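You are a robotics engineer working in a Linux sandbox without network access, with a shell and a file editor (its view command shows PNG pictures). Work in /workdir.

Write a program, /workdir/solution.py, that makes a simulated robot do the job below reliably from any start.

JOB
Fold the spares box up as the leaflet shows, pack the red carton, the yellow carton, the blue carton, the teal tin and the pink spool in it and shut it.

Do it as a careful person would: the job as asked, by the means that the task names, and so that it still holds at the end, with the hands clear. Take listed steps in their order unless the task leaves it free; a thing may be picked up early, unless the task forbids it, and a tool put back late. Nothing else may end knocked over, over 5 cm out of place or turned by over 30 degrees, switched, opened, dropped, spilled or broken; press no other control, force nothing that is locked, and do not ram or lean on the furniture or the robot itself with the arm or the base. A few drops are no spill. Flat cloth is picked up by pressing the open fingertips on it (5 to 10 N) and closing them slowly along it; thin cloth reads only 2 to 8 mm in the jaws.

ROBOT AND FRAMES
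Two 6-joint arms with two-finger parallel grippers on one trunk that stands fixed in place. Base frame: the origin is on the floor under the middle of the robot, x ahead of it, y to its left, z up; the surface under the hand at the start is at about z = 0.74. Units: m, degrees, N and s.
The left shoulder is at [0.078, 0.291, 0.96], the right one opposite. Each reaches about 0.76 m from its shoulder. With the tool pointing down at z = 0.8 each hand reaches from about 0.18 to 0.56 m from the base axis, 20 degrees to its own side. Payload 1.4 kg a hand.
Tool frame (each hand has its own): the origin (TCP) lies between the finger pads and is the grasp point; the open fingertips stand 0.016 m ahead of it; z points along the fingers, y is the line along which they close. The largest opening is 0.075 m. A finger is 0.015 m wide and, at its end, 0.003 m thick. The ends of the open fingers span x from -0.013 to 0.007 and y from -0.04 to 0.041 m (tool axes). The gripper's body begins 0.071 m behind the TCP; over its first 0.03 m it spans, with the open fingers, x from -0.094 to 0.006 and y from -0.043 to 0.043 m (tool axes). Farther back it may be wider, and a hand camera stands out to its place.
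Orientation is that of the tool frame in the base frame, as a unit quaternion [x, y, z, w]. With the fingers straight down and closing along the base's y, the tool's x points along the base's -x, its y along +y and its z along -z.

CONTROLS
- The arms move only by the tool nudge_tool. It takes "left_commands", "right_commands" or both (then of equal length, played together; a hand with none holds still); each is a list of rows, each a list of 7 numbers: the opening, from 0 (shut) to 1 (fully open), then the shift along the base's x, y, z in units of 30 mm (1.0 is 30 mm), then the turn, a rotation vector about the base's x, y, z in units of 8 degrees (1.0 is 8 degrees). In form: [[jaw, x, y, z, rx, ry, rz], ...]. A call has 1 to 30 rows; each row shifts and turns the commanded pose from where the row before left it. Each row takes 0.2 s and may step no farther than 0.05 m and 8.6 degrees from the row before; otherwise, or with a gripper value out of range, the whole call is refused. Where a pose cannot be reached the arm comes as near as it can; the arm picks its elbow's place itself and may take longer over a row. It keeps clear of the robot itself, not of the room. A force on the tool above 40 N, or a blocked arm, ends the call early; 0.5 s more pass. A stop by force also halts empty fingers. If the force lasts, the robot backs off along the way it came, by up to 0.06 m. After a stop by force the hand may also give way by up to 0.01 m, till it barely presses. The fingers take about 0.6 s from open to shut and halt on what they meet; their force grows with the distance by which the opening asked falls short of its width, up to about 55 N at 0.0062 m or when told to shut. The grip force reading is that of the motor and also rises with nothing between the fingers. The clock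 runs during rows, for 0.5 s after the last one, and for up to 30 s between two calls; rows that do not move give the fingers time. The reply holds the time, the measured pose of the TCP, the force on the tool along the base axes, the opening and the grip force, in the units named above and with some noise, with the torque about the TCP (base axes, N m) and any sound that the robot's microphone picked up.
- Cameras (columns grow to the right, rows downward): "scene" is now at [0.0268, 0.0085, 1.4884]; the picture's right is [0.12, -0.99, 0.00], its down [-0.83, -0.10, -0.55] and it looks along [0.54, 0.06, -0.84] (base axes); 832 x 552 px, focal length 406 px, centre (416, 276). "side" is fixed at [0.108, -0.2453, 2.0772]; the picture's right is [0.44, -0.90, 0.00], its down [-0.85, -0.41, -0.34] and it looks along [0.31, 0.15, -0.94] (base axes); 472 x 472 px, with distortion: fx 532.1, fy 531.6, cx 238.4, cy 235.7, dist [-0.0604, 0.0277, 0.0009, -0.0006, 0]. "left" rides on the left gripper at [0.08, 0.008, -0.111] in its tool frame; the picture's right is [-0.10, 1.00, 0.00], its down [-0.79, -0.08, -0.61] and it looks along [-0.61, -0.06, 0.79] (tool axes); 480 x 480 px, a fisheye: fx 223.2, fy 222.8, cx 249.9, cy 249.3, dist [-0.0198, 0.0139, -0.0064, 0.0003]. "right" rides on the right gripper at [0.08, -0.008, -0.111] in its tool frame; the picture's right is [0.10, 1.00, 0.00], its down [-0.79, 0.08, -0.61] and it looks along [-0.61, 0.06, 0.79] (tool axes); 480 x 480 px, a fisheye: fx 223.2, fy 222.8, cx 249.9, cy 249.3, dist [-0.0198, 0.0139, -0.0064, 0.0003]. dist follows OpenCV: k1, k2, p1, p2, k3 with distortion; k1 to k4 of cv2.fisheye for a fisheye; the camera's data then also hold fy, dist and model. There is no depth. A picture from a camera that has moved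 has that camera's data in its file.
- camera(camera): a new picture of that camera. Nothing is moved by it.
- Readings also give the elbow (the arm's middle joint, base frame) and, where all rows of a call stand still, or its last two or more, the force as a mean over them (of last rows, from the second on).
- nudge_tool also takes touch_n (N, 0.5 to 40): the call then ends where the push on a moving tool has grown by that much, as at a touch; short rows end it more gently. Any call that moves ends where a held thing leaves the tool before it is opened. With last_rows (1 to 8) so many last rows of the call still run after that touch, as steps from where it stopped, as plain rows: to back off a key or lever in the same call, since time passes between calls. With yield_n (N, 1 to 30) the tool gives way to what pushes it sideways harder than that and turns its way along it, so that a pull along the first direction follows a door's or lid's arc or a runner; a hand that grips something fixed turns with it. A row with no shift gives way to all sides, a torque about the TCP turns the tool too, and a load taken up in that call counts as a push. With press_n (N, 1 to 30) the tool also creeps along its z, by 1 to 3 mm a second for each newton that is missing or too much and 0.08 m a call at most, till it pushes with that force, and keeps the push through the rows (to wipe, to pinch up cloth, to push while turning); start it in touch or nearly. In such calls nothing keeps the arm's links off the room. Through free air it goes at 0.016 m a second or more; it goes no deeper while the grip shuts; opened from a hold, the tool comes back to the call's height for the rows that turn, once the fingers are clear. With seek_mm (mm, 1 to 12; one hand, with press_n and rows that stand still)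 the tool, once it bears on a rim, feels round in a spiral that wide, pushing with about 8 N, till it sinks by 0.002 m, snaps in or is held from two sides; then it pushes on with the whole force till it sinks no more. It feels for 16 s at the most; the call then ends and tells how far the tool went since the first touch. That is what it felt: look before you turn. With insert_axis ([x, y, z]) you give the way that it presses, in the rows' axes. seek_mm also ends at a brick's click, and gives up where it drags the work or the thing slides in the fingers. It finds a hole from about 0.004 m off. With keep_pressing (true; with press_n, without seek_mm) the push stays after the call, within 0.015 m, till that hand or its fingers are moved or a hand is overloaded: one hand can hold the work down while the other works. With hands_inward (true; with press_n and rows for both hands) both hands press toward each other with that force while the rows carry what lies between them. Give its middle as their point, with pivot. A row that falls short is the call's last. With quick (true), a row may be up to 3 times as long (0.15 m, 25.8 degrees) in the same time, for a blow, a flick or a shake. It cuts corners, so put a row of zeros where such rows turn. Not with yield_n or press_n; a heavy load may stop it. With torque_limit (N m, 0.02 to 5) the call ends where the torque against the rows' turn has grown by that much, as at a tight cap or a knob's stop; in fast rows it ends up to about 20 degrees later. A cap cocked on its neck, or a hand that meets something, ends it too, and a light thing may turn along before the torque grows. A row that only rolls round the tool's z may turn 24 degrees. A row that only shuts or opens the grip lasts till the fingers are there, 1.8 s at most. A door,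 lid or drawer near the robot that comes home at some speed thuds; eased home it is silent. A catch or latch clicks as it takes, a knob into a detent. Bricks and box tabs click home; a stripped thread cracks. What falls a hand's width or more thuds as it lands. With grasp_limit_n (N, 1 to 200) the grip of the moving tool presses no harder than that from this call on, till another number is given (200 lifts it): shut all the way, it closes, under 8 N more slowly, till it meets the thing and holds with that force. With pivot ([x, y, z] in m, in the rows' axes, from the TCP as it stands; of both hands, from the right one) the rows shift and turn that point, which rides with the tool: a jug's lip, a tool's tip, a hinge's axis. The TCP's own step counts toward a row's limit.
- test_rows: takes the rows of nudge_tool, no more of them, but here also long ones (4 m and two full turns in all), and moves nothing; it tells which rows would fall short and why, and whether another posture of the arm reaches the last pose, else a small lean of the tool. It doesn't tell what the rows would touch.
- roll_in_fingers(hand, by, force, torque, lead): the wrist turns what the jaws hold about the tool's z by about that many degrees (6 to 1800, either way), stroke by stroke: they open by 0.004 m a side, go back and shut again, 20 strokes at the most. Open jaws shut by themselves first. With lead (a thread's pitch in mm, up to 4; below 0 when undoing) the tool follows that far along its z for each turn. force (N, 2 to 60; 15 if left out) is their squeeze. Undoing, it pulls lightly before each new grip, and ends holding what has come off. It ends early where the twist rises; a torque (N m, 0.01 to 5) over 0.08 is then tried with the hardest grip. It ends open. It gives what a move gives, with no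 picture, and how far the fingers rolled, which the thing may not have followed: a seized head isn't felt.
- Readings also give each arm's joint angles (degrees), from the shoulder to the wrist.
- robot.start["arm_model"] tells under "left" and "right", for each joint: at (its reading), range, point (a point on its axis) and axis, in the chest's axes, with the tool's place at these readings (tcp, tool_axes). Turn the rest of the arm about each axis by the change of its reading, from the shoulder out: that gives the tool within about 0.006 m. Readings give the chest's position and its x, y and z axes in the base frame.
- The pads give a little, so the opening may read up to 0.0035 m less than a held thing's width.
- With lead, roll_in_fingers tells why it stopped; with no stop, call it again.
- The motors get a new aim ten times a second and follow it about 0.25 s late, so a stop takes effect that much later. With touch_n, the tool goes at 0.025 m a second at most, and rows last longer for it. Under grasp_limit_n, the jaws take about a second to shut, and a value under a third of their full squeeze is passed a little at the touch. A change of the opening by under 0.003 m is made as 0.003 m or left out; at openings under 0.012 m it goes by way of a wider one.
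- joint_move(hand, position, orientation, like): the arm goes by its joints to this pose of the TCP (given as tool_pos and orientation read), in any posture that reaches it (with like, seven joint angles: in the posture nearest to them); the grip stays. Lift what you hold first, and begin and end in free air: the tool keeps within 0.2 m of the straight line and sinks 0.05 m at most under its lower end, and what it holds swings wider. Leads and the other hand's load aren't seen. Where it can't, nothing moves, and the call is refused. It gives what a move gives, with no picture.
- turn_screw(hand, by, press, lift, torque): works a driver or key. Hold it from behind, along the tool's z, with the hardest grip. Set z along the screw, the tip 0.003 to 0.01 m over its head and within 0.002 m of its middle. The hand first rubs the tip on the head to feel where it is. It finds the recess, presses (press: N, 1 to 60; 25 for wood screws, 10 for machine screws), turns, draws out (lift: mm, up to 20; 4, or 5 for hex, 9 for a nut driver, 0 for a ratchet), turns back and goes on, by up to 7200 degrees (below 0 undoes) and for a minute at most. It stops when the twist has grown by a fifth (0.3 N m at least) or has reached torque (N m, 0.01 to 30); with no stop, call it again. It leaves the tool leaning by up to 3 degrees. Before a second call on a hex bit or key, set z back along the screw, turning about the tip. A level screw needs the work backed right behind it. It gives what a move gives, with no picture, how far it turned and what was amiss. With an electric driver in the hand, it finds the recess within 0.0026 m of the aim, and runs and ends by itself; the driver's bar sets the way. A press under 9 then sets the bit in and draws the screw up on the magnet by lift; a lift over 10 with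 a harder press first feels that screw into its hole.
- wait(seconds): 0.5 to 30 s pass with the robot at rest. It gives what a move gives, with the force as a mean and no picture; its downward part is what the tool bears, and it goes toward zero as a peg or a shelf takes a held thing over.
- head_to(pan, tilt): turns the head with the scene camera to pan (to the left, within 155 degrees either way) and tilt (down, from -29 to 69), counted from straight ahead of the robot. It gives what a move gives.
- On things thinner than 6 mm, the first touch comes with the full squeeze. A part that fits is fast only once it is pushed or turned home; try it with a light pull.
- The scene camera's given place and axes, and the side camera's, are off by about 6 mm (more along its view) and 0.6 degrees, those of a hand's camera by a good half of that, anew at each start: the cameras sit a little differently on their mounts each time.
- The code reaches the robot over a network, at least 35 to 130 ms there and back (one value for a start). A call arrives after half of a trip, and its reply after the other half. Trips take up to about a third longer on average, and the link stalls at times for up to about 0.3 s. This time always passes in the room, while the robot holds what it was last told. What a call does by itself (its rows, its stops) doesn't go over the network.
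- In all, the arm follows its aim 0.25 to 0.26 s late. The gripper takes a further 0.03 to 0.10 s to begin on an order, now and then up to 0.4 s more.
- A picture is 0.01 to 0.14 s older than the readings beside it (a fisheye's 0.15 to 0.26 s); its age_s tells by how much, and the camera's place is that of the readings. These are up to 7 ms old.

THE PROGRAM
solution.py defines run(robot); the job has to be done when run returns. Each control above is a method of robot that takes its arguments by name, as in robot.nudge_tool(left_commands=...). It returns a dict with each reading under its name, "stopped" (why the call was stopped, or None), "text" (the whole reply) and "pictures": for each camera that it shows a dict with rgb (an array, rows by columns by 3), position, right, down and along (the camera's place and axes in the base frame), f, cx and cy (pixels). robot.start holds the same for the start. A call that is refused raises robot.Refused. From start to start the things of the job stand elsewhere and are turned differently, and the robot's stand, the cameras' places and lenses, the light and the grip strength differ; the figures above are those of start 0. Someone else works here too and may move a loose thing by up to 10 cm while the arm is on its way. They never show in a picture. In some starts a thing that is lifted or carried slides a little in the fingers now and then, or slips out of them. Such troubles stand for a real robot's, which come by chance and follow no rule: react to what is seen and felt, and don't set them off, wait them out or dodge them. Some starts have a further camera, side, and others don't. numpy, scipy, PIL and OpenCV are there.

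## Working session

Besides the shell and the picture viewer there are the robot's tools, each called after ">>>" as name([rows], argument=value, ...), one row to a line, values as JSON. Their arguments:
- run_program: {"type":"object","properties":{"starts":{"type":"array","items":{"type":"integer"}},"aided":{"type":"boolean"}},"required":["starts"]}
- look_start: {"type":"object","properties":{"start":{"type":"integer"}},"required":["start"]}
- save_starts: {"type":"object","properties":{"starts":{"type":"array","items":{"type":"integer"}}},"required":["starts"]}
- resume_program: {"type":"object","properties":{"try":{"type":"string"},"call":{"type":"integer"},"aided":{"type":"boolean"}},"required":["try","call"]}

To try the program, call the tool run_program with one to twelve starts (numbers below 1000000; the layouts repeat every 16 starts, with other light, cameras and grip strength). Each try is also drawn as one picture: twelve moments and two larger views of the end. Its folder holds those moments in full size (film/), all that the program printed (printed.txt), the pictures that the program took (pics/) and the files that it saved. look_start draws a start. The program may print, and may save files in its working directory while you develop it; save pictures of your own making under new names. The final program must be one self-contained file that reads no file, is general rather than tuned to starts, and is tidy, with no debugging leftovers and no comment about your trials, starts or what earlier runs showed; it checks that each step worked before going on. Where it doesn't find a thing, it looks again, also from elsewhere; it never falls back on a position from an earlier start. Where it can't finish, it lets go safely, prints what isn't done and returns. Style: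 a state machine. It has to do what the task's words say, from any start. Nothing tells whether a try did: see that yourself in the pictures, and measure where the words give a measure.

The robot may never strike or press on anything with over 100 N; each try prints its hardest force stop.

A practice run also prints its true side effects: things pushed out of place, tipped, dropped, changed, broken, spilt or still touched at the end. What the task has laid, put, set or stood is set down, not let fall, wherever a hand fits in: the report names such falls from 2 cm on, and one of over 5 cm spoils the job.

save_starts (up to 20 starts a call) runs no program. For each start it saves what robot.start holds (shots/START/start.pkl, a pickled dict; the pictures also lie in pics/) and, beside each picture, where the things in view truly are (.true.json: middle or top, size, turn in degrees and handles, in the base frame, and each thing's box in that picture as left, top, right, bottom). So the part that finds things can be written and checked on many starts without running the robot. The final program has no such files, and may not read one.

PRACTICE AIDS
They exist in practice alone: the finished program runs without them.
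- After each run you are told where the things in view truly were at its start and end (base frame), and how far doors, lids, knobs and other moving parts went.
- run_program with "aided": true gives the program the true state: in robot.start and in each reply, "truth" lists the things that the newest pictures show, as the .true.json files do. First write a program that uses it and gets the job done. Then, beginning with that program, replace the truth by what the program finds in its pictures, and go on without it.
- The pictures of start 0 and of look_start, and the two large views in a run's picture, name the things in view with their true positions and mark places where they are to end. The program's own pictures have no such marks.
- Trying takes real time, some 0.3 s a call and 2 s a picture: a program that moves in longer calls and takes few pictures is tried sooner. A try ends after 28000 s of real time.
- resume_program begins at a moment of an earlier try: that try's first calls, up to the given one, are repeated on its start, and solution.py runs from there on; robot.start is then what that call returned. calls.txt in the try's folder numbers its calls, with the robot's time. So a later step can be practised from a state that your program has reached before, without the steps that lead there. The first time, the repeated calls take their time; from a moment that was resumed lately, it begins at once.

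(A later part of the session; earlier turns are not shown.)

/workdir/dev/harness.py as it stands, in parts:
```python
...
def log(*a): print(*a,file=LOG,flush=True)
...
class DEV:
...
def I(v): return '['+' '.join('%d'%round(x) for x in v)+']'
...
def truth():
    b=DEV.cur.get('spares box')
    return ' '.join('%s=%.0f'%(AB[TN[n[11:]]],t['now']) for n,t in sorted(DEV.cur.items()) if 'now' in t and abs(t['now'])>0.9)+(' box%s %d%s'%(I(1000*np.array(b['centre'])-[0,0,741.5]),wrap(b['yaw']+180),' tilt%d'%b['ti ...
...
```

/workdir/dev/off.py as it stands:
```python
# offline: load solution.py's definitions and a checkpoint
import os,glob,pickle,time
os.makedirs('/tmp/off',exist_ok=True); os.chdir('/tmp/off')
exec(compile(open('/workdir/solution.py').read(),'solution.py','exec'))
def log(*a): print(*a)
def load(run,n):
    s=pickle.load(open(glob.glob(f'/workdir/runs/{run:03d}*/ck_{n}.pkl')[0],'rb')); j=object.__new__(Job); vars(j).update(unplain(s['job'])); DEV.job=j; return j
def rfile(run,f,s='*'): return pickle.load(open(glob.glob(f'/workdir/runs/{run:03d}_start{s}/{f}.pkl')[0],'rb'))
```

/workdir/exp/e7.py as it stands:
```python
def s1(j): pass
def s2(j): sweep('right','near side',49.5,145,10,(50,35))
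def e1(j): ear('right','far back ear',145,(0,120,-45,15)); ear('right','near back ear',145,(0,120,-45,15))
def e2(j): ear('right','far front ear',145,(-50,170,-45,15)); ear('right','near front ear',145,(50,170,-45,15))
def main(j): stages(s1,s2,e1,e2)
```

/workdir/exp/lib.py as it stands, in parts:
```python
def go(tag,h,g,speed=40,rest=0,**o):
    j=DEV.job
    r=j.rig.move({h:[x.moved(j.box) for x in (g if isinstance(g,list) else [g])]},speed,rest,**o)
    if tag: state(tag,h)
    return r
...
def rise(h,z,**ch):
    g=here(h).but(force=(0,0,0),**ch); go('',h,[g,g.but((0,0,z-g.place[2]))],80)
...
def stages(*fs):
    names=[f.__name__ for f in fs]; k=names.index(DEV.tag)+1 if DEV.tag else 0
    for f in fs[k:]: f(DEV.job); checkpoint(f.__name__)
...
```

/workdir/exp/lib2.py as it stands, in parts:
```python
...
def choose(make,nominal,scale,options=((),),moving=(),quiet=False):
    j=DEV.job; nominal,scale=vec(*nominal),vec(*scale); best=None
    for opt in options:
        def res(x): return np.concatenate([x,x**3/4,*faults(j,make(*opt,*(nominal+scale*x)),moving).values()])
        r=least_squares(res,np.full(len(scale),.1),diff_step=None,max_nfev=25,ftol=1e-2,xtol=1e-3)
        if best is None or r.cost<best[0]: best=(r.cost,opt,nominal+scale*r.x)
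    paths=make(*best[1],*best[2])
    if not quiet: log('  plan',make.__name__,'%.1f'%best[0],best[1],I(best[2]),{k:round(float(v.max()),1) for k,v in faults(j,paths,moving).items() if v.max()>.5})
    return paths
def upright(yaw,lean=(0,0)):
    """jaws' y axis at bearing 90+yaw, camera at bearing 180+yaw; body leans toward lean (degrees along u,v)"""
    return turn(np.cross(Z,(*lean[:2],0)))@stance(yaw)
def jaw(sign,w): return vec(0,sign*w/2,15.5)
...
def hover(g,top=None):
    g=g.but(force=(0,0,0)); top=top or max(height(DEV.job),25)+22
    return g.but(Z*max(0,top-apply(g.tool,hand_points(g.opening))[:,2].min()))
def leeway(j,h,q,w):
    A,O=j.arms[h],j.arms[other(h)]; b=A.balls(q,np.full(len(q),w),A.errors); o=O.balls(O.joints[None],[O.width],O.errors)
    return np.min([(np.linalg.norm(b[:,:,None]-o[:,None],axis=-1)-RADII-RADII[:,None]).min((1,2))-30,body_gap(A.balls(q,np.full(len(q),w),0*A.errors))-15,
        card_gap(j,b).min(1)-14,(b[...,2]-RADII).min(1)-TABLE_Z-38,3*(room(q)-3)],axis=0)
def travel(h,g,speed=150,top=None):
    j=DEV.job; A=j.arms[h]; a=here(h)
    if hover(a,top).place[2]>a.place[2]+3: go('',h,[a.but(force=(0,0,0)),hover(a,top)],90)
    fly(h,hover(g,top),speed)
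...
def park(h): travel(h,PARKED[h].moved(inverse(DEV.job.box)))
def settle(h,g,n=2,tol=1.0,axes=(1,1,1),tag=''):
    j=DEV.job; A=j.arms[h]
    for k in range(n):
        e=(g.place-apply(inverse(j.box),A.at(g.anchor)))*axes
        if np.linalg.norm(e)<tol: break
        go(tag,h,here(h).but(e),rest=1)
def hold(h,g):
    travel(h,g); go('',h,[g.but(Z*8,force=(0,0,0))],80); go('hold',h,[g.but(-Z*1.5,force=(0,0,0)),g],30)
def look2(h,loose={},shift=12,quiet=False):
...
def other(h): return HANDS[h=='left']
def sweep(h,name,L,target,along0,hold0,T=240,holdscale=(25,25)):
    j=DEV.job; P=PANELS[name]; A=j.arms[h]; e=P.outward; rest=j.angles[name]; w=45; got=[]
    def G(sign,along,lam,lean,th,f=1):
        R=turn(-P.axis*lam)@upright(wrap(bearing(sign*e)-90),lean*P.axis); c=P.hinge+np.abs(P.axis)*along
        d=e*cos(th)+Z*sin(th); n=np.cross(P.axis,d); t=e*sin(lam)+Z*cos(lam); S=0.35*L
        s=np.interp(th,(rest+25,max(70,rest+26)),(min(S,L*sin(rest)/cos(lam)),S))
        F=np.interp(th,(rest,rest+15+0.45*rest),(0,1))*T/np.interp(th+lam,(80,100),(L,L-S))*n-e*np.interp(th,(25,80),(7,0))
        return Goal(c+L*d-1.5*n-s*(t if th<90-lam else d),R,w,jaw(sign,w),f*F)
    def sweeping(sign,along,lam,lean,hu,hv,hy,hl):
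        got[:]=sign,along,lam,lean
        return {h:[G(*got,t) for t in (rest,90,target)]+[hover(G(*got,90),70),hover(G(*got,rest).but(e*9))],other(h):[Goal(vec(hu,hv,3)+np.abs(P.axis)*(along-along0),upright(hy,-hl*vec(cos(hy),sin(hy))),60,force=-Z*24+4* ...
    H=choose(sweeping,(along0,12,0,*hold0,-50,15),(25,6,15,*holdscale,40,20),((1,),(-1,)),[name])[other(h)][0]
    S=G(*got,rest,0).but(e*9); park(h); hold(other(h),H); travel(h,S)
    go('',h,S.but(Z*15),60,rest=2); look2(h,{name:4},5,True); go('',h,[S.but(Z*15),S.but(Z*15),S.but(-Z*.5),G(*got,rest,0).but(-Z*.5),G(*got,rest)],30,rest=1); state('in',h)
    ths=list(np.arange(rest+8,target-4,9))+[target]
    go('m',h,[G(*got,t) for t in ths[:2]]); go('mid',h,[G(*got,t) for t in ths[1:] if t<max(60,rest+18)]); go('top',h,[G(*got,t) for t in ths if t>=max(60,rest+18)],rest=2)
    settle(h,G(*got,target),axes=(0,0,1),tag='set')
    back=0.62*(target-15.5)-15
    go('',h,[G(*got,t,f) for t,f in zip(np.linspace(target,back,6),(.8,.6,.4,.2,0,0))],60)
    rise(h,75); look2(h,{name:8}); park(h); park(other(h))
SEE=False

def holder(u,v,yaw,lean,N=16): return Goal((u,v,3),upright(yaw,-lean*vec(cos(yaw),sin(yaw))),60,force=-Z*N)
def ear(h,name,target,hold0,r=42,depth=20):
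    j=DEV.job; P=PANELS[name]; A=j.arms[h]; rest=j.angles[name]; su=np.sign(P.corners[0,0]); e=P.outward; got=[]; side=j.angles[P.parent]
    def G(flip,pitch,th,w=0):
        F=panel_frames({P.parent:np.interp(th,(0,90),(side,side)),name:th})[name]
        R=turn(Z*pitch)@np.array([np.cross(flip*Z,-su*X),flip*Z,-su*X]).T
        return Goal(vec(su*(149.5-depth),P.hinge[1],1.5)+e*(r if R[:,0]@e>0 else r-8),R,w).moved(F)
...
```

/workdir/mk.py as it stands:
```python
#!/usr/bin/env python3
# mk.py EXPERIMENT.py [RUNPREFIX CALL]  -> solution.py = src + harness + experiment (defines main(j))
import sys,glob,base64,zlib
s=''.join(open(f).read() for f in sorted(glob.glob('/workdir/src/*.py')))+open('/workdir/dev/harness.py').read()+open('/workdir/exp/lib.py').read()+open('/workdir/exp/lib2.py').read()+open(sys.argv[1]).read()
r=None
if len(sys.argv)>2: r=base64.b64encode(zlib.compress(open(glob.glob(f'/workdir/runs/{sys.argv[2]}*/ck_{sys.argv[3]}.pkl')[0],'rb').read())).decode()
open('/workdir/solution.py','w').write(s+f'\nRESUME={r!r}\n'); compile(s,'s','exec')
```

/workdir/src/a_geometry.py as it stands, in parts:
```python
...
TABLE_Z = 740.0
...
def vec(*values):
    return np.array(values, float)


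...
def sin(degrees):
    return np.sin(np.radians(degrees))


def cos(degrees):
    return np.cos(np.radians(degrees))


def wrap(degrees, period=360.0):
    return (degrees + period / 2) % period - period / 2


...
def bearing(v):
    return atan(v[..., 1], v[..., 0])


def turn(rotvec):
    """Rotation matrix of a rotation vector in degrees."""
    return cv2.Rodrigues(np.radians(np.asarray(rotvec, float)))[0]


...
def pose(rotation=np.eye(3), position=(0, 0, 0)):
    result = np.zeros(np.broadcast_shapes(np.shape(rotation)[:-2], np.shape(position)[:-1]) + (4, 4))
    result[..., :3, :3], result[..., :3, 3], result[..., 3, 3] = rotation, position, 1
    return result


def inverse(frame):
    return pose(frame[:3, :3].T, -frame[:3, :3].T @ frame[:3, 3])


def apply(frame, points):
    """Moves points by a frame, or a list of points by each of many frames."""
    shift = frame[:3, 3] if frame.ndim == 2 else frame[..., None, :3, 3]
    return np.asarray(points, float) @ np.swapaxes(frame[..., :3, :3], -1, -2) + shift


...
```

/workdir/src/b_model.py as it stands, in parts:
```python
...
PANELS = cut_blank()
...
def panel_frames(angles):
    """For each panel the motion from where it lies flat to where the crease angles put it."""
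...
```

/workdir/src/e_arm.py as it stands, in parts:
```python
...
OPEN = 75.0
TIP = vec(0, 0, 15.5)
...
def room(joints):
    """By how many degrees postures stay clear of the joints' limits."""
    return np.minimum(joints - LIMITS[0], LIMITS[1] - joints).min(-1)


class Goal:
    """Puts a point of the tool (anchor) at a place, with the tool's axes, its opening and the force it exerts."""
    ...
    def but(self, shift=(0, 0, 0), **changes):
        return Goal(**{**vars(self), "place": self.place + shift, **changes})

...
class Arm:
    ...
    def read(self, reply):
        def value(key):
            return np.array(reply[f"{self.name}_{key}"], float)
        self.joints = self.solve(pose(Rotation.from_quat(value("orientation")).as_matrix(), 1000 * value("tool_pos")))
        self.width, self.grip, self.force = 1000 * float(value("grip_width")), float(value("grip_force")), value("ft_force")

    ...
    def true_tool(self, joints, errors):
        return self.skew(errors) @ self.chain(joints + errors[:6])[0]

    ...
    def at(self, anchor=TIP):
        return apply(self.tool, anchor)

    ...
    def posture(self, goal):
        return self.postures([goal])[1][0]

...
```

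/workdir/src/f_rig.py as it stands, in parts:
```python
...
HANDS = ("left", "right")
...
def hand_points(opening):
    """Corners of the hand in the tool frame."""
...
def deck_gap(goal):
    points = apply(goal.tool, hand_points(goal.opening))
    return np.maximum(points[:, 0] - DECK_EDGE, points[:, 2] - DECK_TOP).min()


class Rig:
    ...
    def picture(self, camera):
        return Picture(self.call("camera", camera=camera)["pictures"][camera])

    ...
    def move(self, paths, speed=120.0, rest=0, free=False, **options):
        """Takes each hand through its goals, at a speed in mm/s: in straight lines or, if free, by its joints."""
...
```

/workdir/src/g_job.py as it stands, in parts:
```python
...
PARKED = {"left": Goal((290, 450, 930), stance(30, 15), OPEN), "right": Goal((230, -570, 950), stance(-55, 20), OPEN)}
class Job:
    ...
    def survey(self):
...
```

View /workdir/start0/pics/000_scene.png

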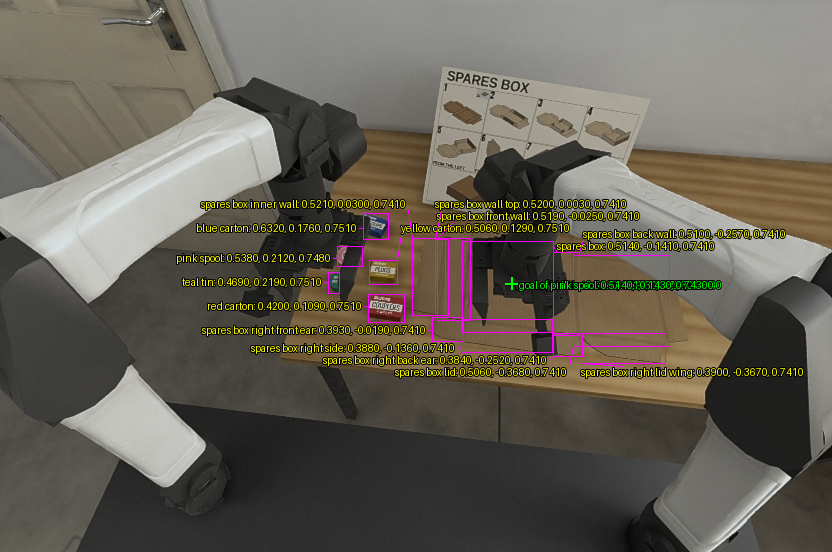

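```bash
cd /workdir
cat > dev/t10.py <<'E'
exec(open('/workdir/dev/off.py').read())
np.set_printoptions(precision=2)
rows={h:[] for h in HANDS}
j=load(30,105)
for r in range(21,34):
    try: tr=rfile(r,'trace')
    except Exception as e: continue
    for h,aims,q,F in tr:
        A=j.arms[h]; tip=apply(A.true_tool(q,A.errors),TIP)
        if np.abs(F).max()>0 or tip[2]<TABLE_Z+12: continue
        d=np.diff(aims,axis=0)
        # direction of last significant motion
        s=np.zeros(6)
        for k in range(6):
            acc=0
            for x in d[::-1,k]:
                if acc*x<0: break
                acc+=x
            s[k]=acc
        rest=0
        for x in d[::-1]:
            if np.abs(x).max()>1e-9: break
            rest+=1
        rows[h].append(np.r_[q-aims[-1],s,q,rest,tip])
for h in HANDS:
    R=np.array(rows[h]); print(h,len(R))
    for k in range(6):
        p=R[:,6+k]>3; m=R[:,6+k]<-3
        print(k,'plus',p.sum(),np.percentile(R[p,k],(10,50,90)),'minus',m.sum(),np.percentile(R[m,k],(10,50,90)))
R=np.array(rows['right'])
for r in R[::6]: print(r[:6],np.sign(r[6:12])*(np.abs(r[6:12])>2),I(r[12:18]),r[18])
E
python3 dev/t10.py
```

```text
left 43
0 plus 9 [-0.26 -0.22 -0.02] minus 12 [-0.12 -0.03  0.03]
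1 plus 18 [-0.48 -0.12  0.03] minus 17 [-0.08  0.27  0.82]
2 plus 20 [-0.44 -0.    0.32] minus 21 [-0.47  0.22  0.63]
3 plus 19 [-0.6  -0.24  0.31] minus 20 [-0.32  0.05  0.33]
4 plus 6 [-0.33 -0.15 -0.05] minus 6 [-0.08  0.08  0.21]
5 plus 9 [-0.36 -0.21 -0.11] minus 10 [-0.15 -0.05  0.06]
right 130
0 plus 30 [-0.4  -0.06  0.12] minus 19 [0.   0.14 0.32]
1 plus 50 [-0.52 -0.28  0.04] minus 38 [-0.02  0.24  0.52]
2 plus 35 [-0.23 -0.02  0.31] minus 53 [-0.09  0.28  0.88]
3 plus 49 [-0.72 -0.36  0.03] minus 40 [-0.35 -0.06  0.35]
4 plus 14 [-0.49 -0.28 -0.11] minus 18 [0.02 0.16 0.35]
5 plus 27 [-0.4  -0.11  0.34] minus 28 [-0.06  0.1   0.41]
[-0.01 -0.52  0.64 -0.56 -0.1   0.15] [-0.  1. -1.  1. -0. -0.] [10 37 95 43 -3 11] 0.0
[-0.01 -0.52  0.64 -0.56 -0.1   0.15] [-0.  1. -1.  1. -0. -0.] [10 37 95 43 -3 11] 0.0
[-0.17  0.03  0.24 -0.28 -0.3  -0.37] [ 1. -1.  1.  0.  1.  1.] [43 20 124 47 10 -44] 1.0
[-0.01  0.42  0.09 -0.24 -0.15 -0.08] [ 1. -1.  1. -1.  1.  1.] [44 25 126 39 13 -42] 0.0
[ 0.37  0.08 -0.06  0.17  0.18  0.59] [-1. -1.  1. -1.  1. -1.] [-64 -3 109 49 -5 -6] 0.0
[-0.    0.56 -0.44  0.01 -0.35 -0.07] [ 1. -1.  1.  0.  1.  1.] [43 19 124 46 9 -44] 1.0
[ 0.08  0.05  0.16 -0.1  -0.21  0.13] [ 0. -0.  0.  0.  0.  0.] [-64 -3 110 49 -6 -6] 2.0
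[-0.17 -0.24 -0.26  0.34  0.09  0.18] [-0.  1.  1. -1.  0. -0.] [15 61 60 58 -4 -73] 2.0
[-0.1   0.01 -0.18  0.08  0.08 -0.07] [ 0. -0.  0. -0. -0.  0.] [15 60 62 57 -4 -73] 1.0
[ 0.06 -0.24  0.09 -0.1   0.17  0.01] [-0.  1.  0. -1. -0. -0.] [16 46 81 53 -4 -73] 0.0
[ 0.03 -0.17 -0.14 -0.09  0.29  0.08] [ 0.  1.  1. -1. -0. -0.] [17 43 86 50 -4 -73] 0.0
[-0.06 -0.34  0.15 -0.06  0.21  0.13] [ 1.  1. -1.  1. -0. -1.] [16 49 75 56 -4 -73] 0.0
[-0.14  0.23  0.16 -0.26 -0.03 -0.26] [ 0. -0. -0.  0. -0.  0.] [16 50 81 48 -4 -73] 1.0
[-0.2   0.24 -0.14  0.35 -0.35 -0.03] [ 1. -1.  1. -1.  1. -1.] [39 19 130 34 7 -48] 0.0
[ 0.06 -0.56  0.87 -0.54  0.04 -0.09] [ 1.  1. -1.  1. -1.  1.] [2 68 39 78 -11 94] 0.0
[ 0.17  0.51 -0.06 -0.01  0.24  0.22] [ 0. -1. -1.  1. -0.  0.] [4 56 58 73 -9 96] 0.0
[-0.25  0.1   0.22 -0.12 -0.04 -0.3 ] [ 0. -1.  1. -0.  0.  0.] [6 6 154 4 -13 97] 0.0
[ 0.31 -0.59 -0.4  -2.11 -1.19  0.06] [-1.  1. -1.  1.  0. -1.] [-1 42 92 39 -5 -90] 0.0
[ 0.05  0.2  -0.18  0.2  -0.18 -0.3 ] [-1. -1.  1. -1.  0. -1.] [-1 12 143 21 -3 -89] 0.0
[-0.16 -0.11 -0.01  0.08  0.08  0.03] [ 1. -1.  1. -1. -1. -1.] [31 -14 153 19 -8 -58] 0.0
[-0.01 -0.12  0.26 -0.42 -0.26  0.  ] [ 1.  1. -1.  1.  1. -1.] [0 61 48 78 -3 -90] 0.0
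[ 0.08 -0.13  0.19 -1.54 -0.46  0.05] [ 0.  0. -1.  1. -0.  0.] [-1 64 38 83 -3 -12] 1.0
```

```bash
cd /workdir && python3 - <<'E'
s=open('exp/lib2.py').read()
a=s.index("def sweep("); b=s.index("SEE=False")
new='''def level(h,g,tag=''):
    """lowers the hand from above g till it touches; returns how far above g it then reads"""
    j=DEV.job; A=j.arms[h]
    for depth in (3,7,11):
        go('',h,g.but(-Z*depth,force=(0,0,0)),30,rest=1); z=apply(inverse(j.box),A.at(g.anchor))[2]-g.place[2]
        if z+depth>2.8: break
    log('   level %.1f'%z,depth,I(A.force)); return z
def sweep(h,name,L,target,along0,hold0,T=240,holdscale=(25,25),H=9):
    j=DEV.job; P=PANELS[name]; A=j.arms[h]; e=P.outward; rest=j.angles[name]; w=45; got=[]; r=0.7*L
    def G(sign,along,lam,lean,th,f=1):
        R=turn(-P.axis*lam)@upright(wrap(bearing(sign*e)-90),lean*P.axis); c=P.hinge+np.abs(P.axis)*along
        d=e*cos(th)+Z*sin(th); n=np.cross(P.axis,d); t=e*sin(lam)+Z*cos(lam)
        if th<90-lam:
            edge=c+L*d-1.5*n; z=min(r,L*(sin(th)-sin(rest))+max(1,L*sin(rest)-10))
            place=edge-t*(edge[2]-z)/t[2]
        else: place=c+r*d-1.5*n
        k=np.interp(th,(55,90),(0,1)); F=(1-k)*(-e*H*np.interp(rest,(25,60),(1,.6))+Z*np.interp(th,(rest,rest+10,45),(0,4,1)))+k*T/r*n
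        return Goal(place,R,w,jaw(sign,w),f*F)
    def sweeping(sign,along,lam,lean,hu,hv,hy,hl):
        got[:]=sign,along,lam,lean
        return {h:[G(*got,t) for t in (rest,90,target)]+[hover(G(*got,90),70),hover(G(*got,rest).but(e*9))],other(h):[Goal(vec(hu,hv,3)+np.abs(P.axis)*(along-along0),upright(hy,-hl*vec(cos(hy),sin(hy))),60,force=-Z*24+4*e)]}
    Hd=choose(sweeping,(along0,12,0,*hold0,-50,15),(25,6,15,*holdscale,40,20),((1,),(-1,)),[name])[other(h)][0]
    S=G(*got,rest,0).but(e*9); park(h); hold(other(h),Hd); travel(h,S)
    go('',h,S.but(Z*15),60,rest=2); look2(h,{name:4},5,True); go('',h,[S.but(Z*15),S.but(Z*15),S.but(Z*6)],40)
    dz=Z*(level(h,S.but(-Z*S.place[2])) if S.place[2]<5 else 0)
    def K(t,f=1): return G(*got,t,f).but(dz*np.interp(t,(60,120),(1,.5)))
    go('in',h,[S.but(dz),K(rest,0),K(rest)],40,rest=1)
    ths=list(np.arange(rest+8,target-4,9))+[target]
    go('mid',h,[K(t) for t in ths if t<max(60,rest+18)]); go('top',h,[K(t) for t in ths if t>=max(60,rest+18)],rest=2)
    settle(h,K(target),axes=(0,0,1),tag='set')
    back=0.62*(target-15.5)-15
    go('',h,[K(t,f) for t,f in zip(np.linspace(target,back,6),(.8,.6,.4,.2,0,0))],60)
    rise(h,75); look2(h,{name:8}); park(h); park(other(h))
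    assert j.angles[name]>back, 'sweep failed'
'''
s=s[:a]+new+s[b:]
s=s.replace("    return paths\ndef upright","    assert best[0]<150,'no plan'\n    return paths\ndef upright")
open('exp/lib2.py','w').write(s)
E
./mk.py exp/e7.py 030 105
```

```text
(no output)
```

>>> resume_program(try="030_start11", call=105, aided=true)

```text
start 11: the program ran to its end; ended at 383 s after 54 calls; force stops 0; side effects: none; picture: runs/034_start11/film.png
truly, at the start (base frame, m): spares box middle [0.439, -0.161, 0.741], turned -179.0 degrees; red carton middle [0.283, 0.11, 0.751], turned -91.0 degrees; spares box inside top [0.439, -0.163, 0.743], turned -179.0 degrees; yellow carton middle [0.372, 0.09, 0.751], turned -105.0 degrees; blue carton middle [0.527, 0.086, 0.751], turned -97.0 degrees; teal tin middle [0.365, 0.164, 0.751], turned -97.0 degrees; pink spool middle [0.477, 0.172, 0.748], turned -100.0 degrees; spares box right side middle [0.313, -0.163, 0.741], turned to 0.0 degrees (shut 90.0, open 0.0); spares box right back ear middle [0.316, -0.279, 0.741], turned to 0.0 degrees (shut 90.0, open 0.0); spares box right front ear middle [0.311, -0.046, 0.741], turned to -0.0 degrees (shut 90.0, open 0.0); spares box back wall middle [0.442, -0.277, 0.741], turned to -0.0 degrees (shut 90.0, open 0.0); spares box front wall middle [0.437, -0.045, 0.741], turned to -0.0 degrees (shut 90.0, open 0.0); spares box wall top middle [0.437, -0.017, 0.741], turned to -0.0 degrees (shut 90.0, open 0.0); spares box inner wall middle [0.436, 0.011, 0.741], turned to 0.0 degrees (shut 90.0, open 0.0); spares box left side middle [0.566, -0.159, 0.741], turned to 0.0 degrees (shut 90.0, open 0.0); spares box left back ear middle [0.568, -0.274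, 0.741], turned to 0.0 degrees (shut 90.0, open 0.0)
truly, at the end (base frame, m): spares box middle [0.412, -0.205, 0.742], turned -180.0 degrees; red carton middle [0.283, 0.11, 0.751], turned -91.0 degrees; spares box inside top [0.412, -0.207, 0.743], turned -180.0 degrees; yellow carton middle [0.372, 0.09, 0.751], turned -105.0 degrees; blue carton middle [0.527, 0.086, 0.751], turned -97.0 degrees; teal tin middle [0.365, 0.164, 0.751], turned -97.0 degrees; pink spool middle [0.477, 0.172, 0.748], turned -100.0 degrees; spares box right lid wing middle [0.297, -0.437, 0.742], turned to 0.0 degrees (shut 90.0, open 0.0); spares box lid flap middle [0.414, -0.539, 0.742], turned to 0.0 degrees (shut 90.0, open 0.0); spares box lid middle [0.413, -0.432, 0.741], turned to 0.1 degrees (shut 90.0, open 0.0); spares box right back ear middle [0.333, -0.3, 0.77], turned to 76.3 degrees (shut 90.0, open 0.0); spares box back wall middle [0.412, -0.321, 0.742], turned to -0.2 degrees (shut 90.0, open 0.0); spares box left lid wing middle [0.529, -0.435, 0.742], turned to 0.0 degrees (shut 90.0, open 0.0); spares box right side middle [0.306, -0.206, 0.766], turned to 80.6 degrees (shut 90.0, open 0.0); spares box left back ear middle [0.492, -0.299, 0.771], turned to 76.0 degrees (shut 90.0, open 0.0)
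truly, parts that move: spares box right side turns from 90 (shut) to 0 (open) degrees: 0 at the start, 0 to 145 on the way, 80.6 at the end; spares box right back ear turns from 90 (shut) to 0 (open) degrees: 0 at the start, -23.5 to 143.8 on the way, 76.3 at the end; spares box right front ear turns from 90 (shut) to 0 (open) degrees: -0 at the start, -23.6 to -0 on the way, -8.1 at the end; spares box back wall turns from 90 (shut) to 0 (open) degrees: -0 at the start, -0.4 to -0 on the way, -0.2 at the end; spares box front wall turns from 90 (shut) to 0 (open) degrees: -0 at the start, -0 to 0.2 on the way, 0 at the end; spares box wall top turns from 90 (shut) to 0 (open) degrees: -0 at the start, -0 to -0 on the way, -0 at the end; spares box inner wall turns from 90 (shut) to 0 (open) degrees: 0 at the start, 0 to 0 on the way, 0 at the end; spares box left side turns from 90 (shut) to 0 (open) degrees: 0 at the start, 0 to 79.6 on the way, 78.8 at the end
```

```bash
cd /workdir && ./lg
```

```text
== 034_start11
  plan sweeping 1.8 (-1,) [24 7 -17 58 44 -68 31] {}
110 hold L[48.2 60.2 -1.6] F[2 0 24] w61.0 g0 Sf=79 Sn=11 box[411 -205 0] 0
   level 3.7 3 [-2 -8 18]
116 in R[-145.3   24.5    5.4] F[-9 -1 1] w45.8 g4 Sf=79 Sn=10 box[411 -205 0] 0
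117 mid R[-110.5   25.8   41.9] F[-8 -1 1] w45.5 g2 Sf=79 Sn=75 box[411 -205 0] 0
118 top R[-70.7  24.6  29.4] F[-6 -1 9] w45.4 g2 Sf=79 BEn=-10 FEn=-10 Sn=140 box[411 -205 0] 0
119 set R[-69.3  24.6  27.4] F[-5 -1 12] w45.4 g2 Sf=79 BEn=-18 FEn=-18 Sn=143 box[411 -205 0] 0
120 set R[-68.4  24.9  26.2] F[-5 -3 13] w45.4 g1 Sf=79 BEn=-24 FEn=-24 Sn=145 box[411 -205 0] 0
  look 2 86 0.80 [0 1 -1 -1 0 0] Sn 80(80)
CHECKPOINT 127 s2 t=282
  plan earing 0.0 (1,) [1 0 121 -45 20] {}
131 hold L[ -2.4 121.    2.6] F[-1 0 16] w60.0 g0 Sf=79 BEn=-8 FEn=-8 Sn=80 box[411 -205 0] 0
134 grip R[ 108.1 -131.1   28.7] F[0 -1 0] w2.3 g32 Sf=80 FEn=-8 box[411 -205 0] 0
135 mid R[ 66.9 -89.5  36.6] F[0 0 1] w2.3 g32 BEf=89 Sf=79 FEn=-8 Sn=80 box[411 -205 0] 0
136 top R[ 84.4 -54.5  32.5] F[2 1 0] w2.4 g32 BEf=144 Sf=79 FEn=-8 Sn=80 box[411 -205 0] 0
  look 4 125 0.85 [0 7 2 1 0 -2] BEf 76(76)
BEf=76 Sf=79 FEn=-8 Sn=80 box[411 -205 0] 0
  plan earing 0.0 (1,) [0 0 120 -45 15] {}
147 hold L[ -2.2 119.8   2.1] F[-2 1 15] w60.0 g0 BEf=76 Sf=79 FEn=-8 Sn=80 box[411 -205 0] 0
150 grip R[-111.3 -121.9   27. ] F[-1 0 0] w2.3 g30 FEn=-8 Sn=82 box[412 -205 0] 0
151 mid R[-76.5 -89.   32.6] F[-1 -1 -2] w2.3 g30 BEf=76 BEn=89 FEn=-8 Sn=82 box[412 -205 0] 0
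152 top R[-90.5 -61.7  29.9] F[0 0 1] w2.3 g30 Sf=79 BEn=144 FEn=-8 Sn=82 box[412 -205 0] 0
  look 6 118 0.75 [0 -3 -2 0 0 1] BEn 78(76)
Sf=79 BEn=76 FEn=-8 Sn=81 box[412 -205 0] 0
CHECKPOINT 159 e1 t=383
  plan earing 507.6 (-1,) [0 -52 172 -39 29] {'rup': 12.0, 'rjoint': 22.6, 'lcard': 2.5, 'arms0': 4.3}
choose:939 < ear:1085 < e2:1095 < stages:861 < main:1096 AssertionError('no plan')
```

```bash
cd /workdir && python3 - <<'E'
s=open('exp/lib2.py').read()
s=s.replace("""    def G(flip,pitch,th,w=0):
        F=panel_frames({P.parent:np.interp(th,(0,90),(side,side)),name:th})[name]""","""    def G(flip,pitch,th,w=0):
        F=panel_frames({P.parent:(side+88)/2 if th==rest else 87,name:th})[name]""")
open('exp/lib2.py','w').write(s)
E
./mk.py exp/e7.py 034 159
cat > dev/t11.py <<'E'
exec(open('/workdir/dev/off.py').read())
j=load(34,159)
class Stop(Exception): pass
def park(h): raise Stop
for x in (380,400,420):
  for y in (-200,-240,-280,-320):
    j.box=pose(position=(x,y,TABLE_Z)); print(x,y)
    for a in (('far front ear',145,(-50,170,-45,15)),('near front ear',145,(50,170,-45,15))):
        try: ear('right',*a)
        except (Stop,AssertionError): pass
E
python3 dev/t11.py
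```

```text
380 -200
  plan earing 2.4 (-1,) [-13 -55 176 -52 30] {'rjoint': 1.1}
  plan earing 2.8 (-1,) [5 86 174 -95 32] {}
380 -240
  plan earing 0.8 (-1,) [-7 -57 173 -56 34] {}
  plan earing 2.8 (-1,) [5 83 175 -88 39] {'arms0': 0.5}
380 -280
  plan earing 0.7 (-1,) [-7 -57 173 -55 34] {}
  plan earing 3.3 (-1,) [4 88 179 -97 31] {}
380 -320
  plan earing 0.8 (-1,) [-8 -61 175 -54 32] {}
  plan earing 4.5 (-1,) [-3 91 169 -98 43] {'arms0': 0.5}
400 -200
  plan earing 3.0 (-1,) [-9 -43 177 -42 34] {'rjoint': 1.4}
  plan earing 2.0 (-1,) [14 70 173 -86 29] {}
400 -240
  plan earing 0.7 (-1,) [-5 -58 172 -50 35] {}
  plan earing 2.2 (-1,) [14 75 172 -91 23] {}
400 -280
  plan earing 0.8 (-1,) [-7 -61 176 -47 32] {}
  plan earing 1.9 (-1,) [11 69 178 -76 33] {}
400 -320
  plan earing 0.7 (-1,) [-6 -61 175 -48 33] {}
  plan earing 2.6 (-1,) [3 83 178 -85 37] {}
420 -200
  plan earing 3.8 (-1,) [-5 -52 174 -48 36] {'rjoint': 1.7}
  plan earing 2.0 (-1,) [14 71 173 -86 29] {}
420 -240
  plan earing 0.7 (-1,) [-4 -57 174 -48 35] {}
  plan earing 2.0 (-1,) [14 71 174 -87 26] {}
420 -280
  plan earing 0.7 (-1,) [-5 -58 172 -50 35] {}
  plan earing 1.6 (-1,) [13 63 174 -69 35] {}
420 -320
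  plan earing 0.7 (-1,) [-5 -58 172 -50 35] {}
  plan earing 1.5 (-1,) [12 67 170 -70 35] {}
```

```bash
cd /workdir && cat > exp/e8.py <<'E'
def lift(h,name,L,target,hold0,T=240,H=9,lam0=20,names=(),hscale=(25,25,40,20)):
    """long lever"""
    j=DEV.job; P=PANELS[name]; A=j.arms[h]; e=P.outward; rest=max(0,j.angles[name]); w=30; got=[]
    def G(sign,along,lam,lean,th,f=1):
        R=turn(-P.axis*lam)@upright(wrap(bearing(sign*e)-90),lean*P.axis); c=P.hinge+np.abs(P.axis)*along
        d=e*cos(th)+Z*sin(th); n=np.cross(P.axis,d); t=e*sin(lam)+Z*cos(lam)
        s=np.interp(th,(45,80),(min(10,L*sin(rest)),14))
        place=c+L*d-1.5*n-s*(t if th<90-lam else d)
        k=np.interp(th,(8,35),(0,1)); F=(1-k)*(-e*H+Z*np.interp(th,(rest,rest+4),(0,2)))+k*(T/L*n-e*np.interp(th,(30,80),(3,0)))
        return Goal(place,R,w,jaw(sign,w),f*F)
    def lifting(sign,along,lam,lean,*Hd):
        got[:]=sign,along,lam,lean
        return {h:[G(*got,t) for t in (rest,50,target)]+[hover(G(*got,rest).but(e*9))],other(h):[holder(*Hd,24).but(force=-Z*24+4*e)]}
    Hd=choose(lifting,(0,lam0,0,*hold0),(12,6,8,*hscale),((1,),(-1,)),[name])[other(h)][0]
    S=G(*got,rest,0).but(e*9); park(h); hold(other(h),Hd); travel(h,S)
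    go('',h,S.but(Z*15),60,rest=2); look2(h,{name:4},5,True); go('',h,[S.but(Z*15),S.but(Z*15),S.but(Z*6)],40)
    dz=Z*(level(h,S.but(-Z*S.place[2]))-1 if S.place[2]<5 else 0)
    def K(t,f=1): return G(*got,t,f).but(dz)
    go('in',h,[S.but(dz),K(rest,0),K(rest)],40,rest=1)
    go('a',h,[K(t) for t in (4,8,14)],25); go('b',h,[K(t) for t in (22,30,38,46)]); go('top',h,[K(t) for t in np.linspace(54,target,6)],rest=2)
    back=0.62*(target-15.5)-15
    go('',h,[K(t,f) for t,f in zip(np.linspace(target,back,6),(.8,.6,.4,.2,0,0))],60)
    rise(h,110); look2(h,{n:8 for n in [name,*names]}); park(h); park(other(h))
    assert j.angles[name]>back, 'lift failed'
def roll(h,hold0,r=32):
    j=DEV.job; A=j.arms[h]; rest=j.angles['front']; got=[]
    def G(sign,along,lam,lean,fw,psi):
        top=min(90,.7*psi); F=panel_frames({'front':fw,'top':top,'inner':psi-top})['inner']; n=F[:3,2]
        R=turn(-X*lam)@upright(90-90*sign,-lean*X)
        p=apply(F,(along,147.5+r,0))
        if fw+psi<90: p=apply(F,(along,194,0))-Z*(46.5-r)
        w=44 if psi<90 else min(44,93-p[1]+np.interp(psi,(90,120),(3,-1)))
        f=n*(3 if psi==0 else 240/r); f[1]=min(f[1],-2.5)
        return Goal(p,R,w,jaw(-sign,w+np.interp(psi,(80,100),(5.4,0))),f)
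    def rolling(sign,along,lam,lean,*Hd):
        got[:]=sign,along,lam,lean
        return {h:[G(*got,*a) for a in ((rest,0),(91,0),(91,90),(91,180))]+[G(*got,rest,0).but((0,12,45))],other(h):[holder(*Hd,24).but(force=-Z*24+3*Y)]}
    Hd=choose(rolling,(0,0,0,*hold0),(12,4,15,25,25,40,20),((1,),(-1,)),['front'])[other(h)][0]
    S=G(*got,rest,0).but(Y*12,force=(0,0,0)); park(h); hold(other(h),Hd); travel(h,S); look2(h,{'front':4},5,True)
    go('up',h,[S]+[G(*got,t,0) for t in np.linspace(rest,91,5)],50)
    for ps in ((15,30,45),(60,75,90),(105,120),(135,150),(165,180)):
        go(f'psi{ps[-1]}',h,[G(*got,91,p) for p in ps],35); j.rig.picture('scene'); log('    ',truth())
    go('squeeze',h,G(*got,91,180).but(opening=0),rest=3,grasp_limit_n=35); j.rig.picture('scene'); log('    ',truth())
    g=G(*got,91,180).but(force=(0,0,0),opening=30); go('open',h,g,rest=2,grasp_limit_n=200)
    rise(h,110); look2(h,{n:8 for n in ('front','top','inner','near side','far side')}); park(h); park(other(h)); j.rig.picture('scene'); log(truth())
def f1(j): lift('left','front',102.5,95,(0,-30,45,20),names=['top','inner'])
def f2(j): roll('left',(0,-50,45,20))
def main(j): stages(s1,s2,e1,e2,f1,f2)
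E
./mk.py exp/e8.py 034 159
```

```text
(no output)
```

>>> resume_program(try="034_start11", call=159, aided=true)

```text
start 11: the program ran to its end; ended at 383 s after 0 calls; force stops 0; side effects: none; picture: runs/035_start11/film.png
truly, at the start (base frame, m): spares box middle [0.439, -0.161, 0.741], turned -179.0 degrees; red carton middle [0.283, 0.11, 0.751], turned -91.0 degrees; spares box inside top [0.439, -0.163, 0.743], turned -179.0 degrees; yellow carton middle [0.372, 0.09, 0.751], turned -105.0 degrees; blue carton middle [0.527, 0.086, 0.751], turned -97.0 degrees; teal tin middle [0.365, 0.164, 0.751], turned -97.0 degrees; pink spool middle [0.477, 0.172, 0.748], turned -100.0 degrees; spares box right side middle [0.313, -0.163, 0.741], turned to 0.0 degrees (shut 90.0, open 0.0); spares box right back ear middle [0.316, -0.279, 0.741], turned to 0.0 degrees (shut 90.0, open 0.0); spares box right front ear middle [0.311, -0.046, 0.741], turned to -0.0 degrees (shut 90.0, open 0.0); spares box back wall middle [0.442, -0.277, 0.741], turned to -0.0 degrees (shut 90.0, open 0.0); spares box front wall middle [0.437, -0.045, 0.741], turned to -0.0 degrees (shut 90.0, open 0.0); spares box wall top middle [0.437, -0.017, 0.741], turned to -0.0 degrees (shut 90.0, open 0.0); spares box inner wall middle [0.436, 0.011, 0.741], turned to 0.0 degrees (shut 90.0, open 0.0); spares box left side middle [0.566, -0.159, 0.741], turned to 0.0 degrees (shut 90.0, open 0.0); spares box left back ear middle [0.568, -0.274, 0.741], turned to 0.0 degrees (shut 90.0, open 0.0)
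truly, at the end (base frame, m): spares box middle [0.412, -0.205, 0.742], turned -180.0 degrees; red carton middle [0.283, 0.11, 0.751], turned -91.0 degrees; spares box inside top [0.412, -0.207, 0.743], turned -180.0 degrees; yellow carton middle [0.372, 0.09, 0.751], turned -105.0 degrees; blue carton middle [0.527, 0.086, 0.751], turned -97.0 degrees; teal tin middle [0.365, 0.164, 0.751], turned -97.0 degrees; pink spool middle [0.477, 0.172, 0.748], turned -100.0 degrees; spares box right lid wing middle [0.297, -0.437, 0.742], turned to 0.0 degrees (shut 90.0, open 0.0); spares box lid flap middle [0.414, -0.539, 0.742], turned to 0.0 degrees (shut 90.0, open 0.0); spares box lid middle [0.413, -0.432, 0.741], turned to 0.1 degrees (shut 90.0, open 0.0); spares box right back ear middle [0.333, -0.3, 0.77], turned to 76.3 degrees (shut 90.0, open 0.0); spares box back wall middle [0.412, -0.321, 0.742], turned to -0.2 degrees (shut 90.0, open 0.0); spares box left lid wing middle [0.529, -0.435, 0.742], turned to 0.0 degrees (shut 90.0, open 0.0); spares box right side middle [0.306, -0.206, 0.766], turned to 80.6 degrees (shut 90.0, open 0.0); spares box left back ear middle [0.492, -0.299, 0.771], turned to 76.0 degrees (shut 90.0, open 0.0)
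truly, parts that move: spares box right side turns from 90 (shut) to 0 (open) degrees: 0 at the start, 0 to 145 on the way, 80.6 at the end; spares box right back ear turns from 90 (shut) to 0 (open) degrees: 0 at the start, -23.5 to 143.8 on the way, 76.3 at the end; spares box right front ear turns from 90 (shut) to 0 (open) degrees: -0 at the start, -23.6 to -0 on the way, -8.1 at the end; spares box back wall turns from 90 (shut) to 0 (open) degrees: -0 at the start, -0.4 to -0 on the way, -0.2 at the end; spares box front wall turns from 90 (shut) to 0 (open) degrees: -0 at the start, -0 to 0.2 on the way, 0 at the end; spares box wall top turns from 90 (shut) to 0 (open) degrees: -0 at the start, -0 to -0 on the way, -0 at the end; spares box inner wall turns from 90 (shut) to 0 (open) degrees: 0 at the start, 0 to 0 on the way, 0 at the end; spares box left side turns from 90 (shut) to 0 (open) degrees: 0 at the start, 0 to 79.6 on the way, 78.8 at the end
```

```bash
cd /workdir && ./lg
```

```text
== 035_start11
main:1139 NameError("name 's1' is not defined")
```

```bash
cd /workdir && head -4 exp/e7.py > /tmp/h.py && cat /tmp/h.py exp/e8.py > /tmp/e8.py && mv /tmp/e8.py exp/e8.py && ./mk.py exp/e8.py 034 159
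```

```text
(no output)
```

>>> resume_program(try="034_start11", call=159, aided=true)

```text
start 11: the program ran to its end; ended at 547 s after 53 calls; force stops 0; side effects: none; picture: runs/036_start11/film.png
truly, at the start (base frame, m): spares box middle [0.439, -0.161, 0.741], turned -179.0 degrees; red carton middle [0.283, 0.11, 0.751], turned -91.0 degrees; spares box inside top [0.439, -0.163, 0.743], turned -179.0 degrees; yellow carton middle [0.372, 0.09, 0.751], turned -105.0 degrees; blue carton middle [0.527, 0.086, 0.751], turned -97.0 degrees; teal tin middle [0.365, 0.164, 0.751], turned -97.0 degrees; pink spool middle [0.477, 0.172, 0.748], turned -100.0 degrees; spares box right side middle [0.313, -0.163, 0.741], turned to 0.0 degrees (shut 90.0, open 0.0); spares box right back ear middle [0.316, -0.279, 0.741], turned to 0.0 degrees (shut 90.0, open 0.0); spares box right front ear middle [0.311, -0.046, 0.741], turned to -0.0 degrees (shut 90.0, open 0.0); spares box back wall middle [0.442, -0.277, 0.741], turned to -0.0 degrees (shut 90.0, open 0.0); spares box front wall middle [0.437, -0.045, 0.741], turned to -0.0 degrees (shut 90.0, open 0.0); spares box wall top middle [0.437, -0.017, 0.741], turned to -0.0 degrees (shut 90.0, open 0.0); spares box inner wall middle [0.436, 0.011, 0.741], turned to 0.0 degrees (shut 90.0, open 0.0); spares box left side middle [0.566, -0.159, 0.741], turned to 0.0 degrees (shut 90.0, open 0.0); spares box left back ear middle [0.568, -0.274, 0.741], turned to 0.0 degrees (shut 90.0, open 0.0)
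truly, at the end (base frame, m): spares box middle [0.411, -0.206, 0.742], turned -180.0 degrees; red carton middle [0.283, 0.11, 0.751], turned -91.0 degrees; spares box inside top [0.411, -0.208, 0.743], turned -180.0 degrees; yellow carton middle [0.372, 0.09, 0.751], turned -105.0 degrees; blue carton middle [0.527, 0.086, 0.751], turned -97.0 degrees; teal tin middle [0.365, 0.164, 0.751], turned -97.0 degrees; pink spool middle [0.477, 0.172, 0.748], turned -100.0 degrees; spares box right lid wing middle [0.295, -0.437, 0.742], turned to 0.0 degrees (shut 90.0, open 0.0); spares box lid flap middle [0.412, -0.54, 0.742], turned to 0.1 degrees (shut 90.0, open 0.0); spares box lid middle [0.411, -0.434, 0.742], turned to -0.3 degrees (shut 90.0, open 0.0); spares box right back ear middle [0.332, -0.301, 0.77], turned to 76.1 degrees (shut 90.0, open 0.0); spares box back wall middle [0.411, -0.323, 0.742], turned to 0.2 degrees (shut 90.0, open 0.0); spares box left lid wing middle [0.528, -0.437, 0.742], turned to 0.0 degrees (shut 90.0, open 0.0); spares box right side middle [0.306, -0.207, 0.766], turned to 80.6 degrees (shut 90.0, open 0.0); spares box left back ear middle [0.491, -0.301, 0.771], turned to 75.9 degrees (shut 90.0, open 0.0)
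truly, parts that move: spares box right side turns from 90 (shut) to 0 (open) degrees: 0 at the start, 0 to 93 on the way, 80.6 at the end; spares box right back ear turns from 90 (shut) to 0 (open) degrees: 0 at the start, 0 to 76.3 on the way, 76.1 at the end; spares box right front ear turns from 90 (shut) to 0 (open) degrees: -0 at the start, -8.1 to -0 on the way, -5.3 at the end; spares box back wall turns from 90 (shut) to 0 (open) degrees: -0 at the start, -5.2 to 0.4 on the way, 0.2 at the end; spares box front wall turns from 90 (shut) to 0 (open) degrees: -0 at the start, -2 to 4.3 on the way, -0 at the end; spares box wall top turns from 90 (shut) to 0 (open) degrees: -0 at the start, -0.3 to 0.6 on the way, 0.6 at the end; spares box inner wall turns from 90 (shut) to 0 (open) degrees: 0 at the start, 0 to 1.1 on the way, 0.8 at the end; spares box left side turns from 90 (shut) to 0 (open) degrees: 0 at the start, 0 to 88.4 on the way, 79.1 at the end
```

```bash
cd /workdir && ./lg
```

```text
== 036_start11
  plan earing 1.2 (-1,) [-6 -52 176 -46 35] {'rjoint': 0.6}
163 hold L[-56.3 176.5   2.2] F[1 3 18] w58.9 g0 Sf=79 BEn=76 FEn=-8 Sn=81 box[412 -206 0] 0
166 grip R[104.2 129.6  27.1] F[-1 0 0] w2.4 g28 BEf=76 Sf=83 FEn=-8 Sn=81 box[412 -206 0] 0
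167 mid R[66.8 92.7 29.8] F[-1 0 0] w2.4 g28 FW=-2 IW=1 BEf=76 FEf=89 Sf=88 FEn=-8 Sn=81 box[412 -206 0] 0
168 top R[79.7 63.7 29.4] F[2 3 1] w3.0 g32 BEf=76 FEf=136 Sf=86 FEn=-8 Sn=81 box[411 -206 0] 0
  look 1 102 0.85 [1 8 6 0 0 -2] FEf 72(73)
BEf=76 FEf=73 Sf=79 FEn=-8 Sn=81 box[411 -206 0] 0
  route right 0 -5 -8
  plan earing 2.0 (-1,) [14 70 174 -86 28] {}
179 hold L[ 67.5 173.4   2.7] F[2 0 17] w58.9 g0 BEf=76 FEf=73 Sf=79 FEn=-8 Sn=81 box[411 -207 0] 0
182 grip R[-107.7  121.9   44.8] F[-3 -3 17] w0.0 g24 BW=-5 FW=4 FEf=73 Sf=79 BEn=76 FEn=-5 Sn=93 box[411 -207 6] 0 tilt4
183 mid R[-69.8  90.   29.2] F[0 0 -1] w0.0 g24 FEf=73 Sf=79 BEn=76 FEn=-5 Sn=81 box[411 -207 0] 0
184 top R[-85.3  60.9  28.8] F[-1 -1 0] w0.0 g24 FEf=73 Sf=79 BEn=76 FEn=-5 Sn=81 box[411 -207 0] 0
  look 3 99 0.82 [0 -9 -8 0 1 1] FEn -7(-5)
FEf=73 Sf=79 BEn=76 FEn=-5 Sn=81 box[411 -207 0] 0
CHECKPOINT 191 e2 t=490
  plan lifting 0.3 (1,) [-1 22 -3 -2 -38 52 30] {}
195 hold R[ -8.3 -39.9   0.6] F[2 -3 24] w61.6 g0 BEf=76 FEf=73 Sf=79 BEn=76 Sn=81 box[411 -207 0] 0
   level 2.7 3 [-1 1 2]
201 in L[ -1.  189.7   4.4] F[1 8 -1] w30.7 g4 BEf=76 FEf=73 Sf=79 BEn=76 Sn=81 box[411 -207 0] 0
202 a L[  0.3 147.5  48.9] F[-1 1 0] w30.0 g0 BEf=76 FEf=73 BEn=76 FEn=-5 Sn=81 box[411 -207 0] 0
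203 b L[  2.1 135.9  93.7] F[-1 1 0] w30.0 g0 BEf=76 FEf=73 Sf=79 BEn=76 Sn=81 box[411 -207 0] 0
205 top L[-1.9 70.5 98.9] F[-1 1 0] w30.0 g0 BEf=76 FEf=73 Sf=79 BEn=76 FEn=-5 Sn=81 box[411 -207 0] 0
  look 6 94 0.79 [-1 -1 0 0 0 -2] FW 1(-0) WT -4(1) IW -5(1)
lift:1119 < f1:1141 < stages:861 < main:1143 AssertionError('lift failed')
```

```bash
cd /workdir && cat > exp/e9.py <<'E'
def main(j):
    j.survey()
    for hand,arm in j.arms.items():
        random=np.random.default_rng(1); n=0
        while n<45:
            v = random.uniform(-40, 220) if hand == "left" else random.uniform(-280, 110)
            place = apply(j.box, (random.uniform(-130, 110), v, random.uniform(70, 110)))
            b=bearing(place-arm.base)
            goal = Goal(place, turn(Z*b)@upright(random.uniform(-110,110),(random.uniform(-40,20),random.uniform(-25,25))), OPEN)
            q=arm.posture(goal)
            if room(q)<8 or deck_gap(goal)<40 or apply(goal.tool, hand_points(OPEN))[:, 2].min()<TABLE_Z+50: continue
            if leeway(j,hand,np.linspace(arm.aim,q,12),75).min()<0: continue
            j.rig.move({hand: goal}, 150, rest=2, free=True); j.rig.picture(hand); n+=1
        j.rig.move({hand: PARKED[hand]}, 150, free=True)
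E
./mk.py exp/e9.py
```

```text
(no output)
```

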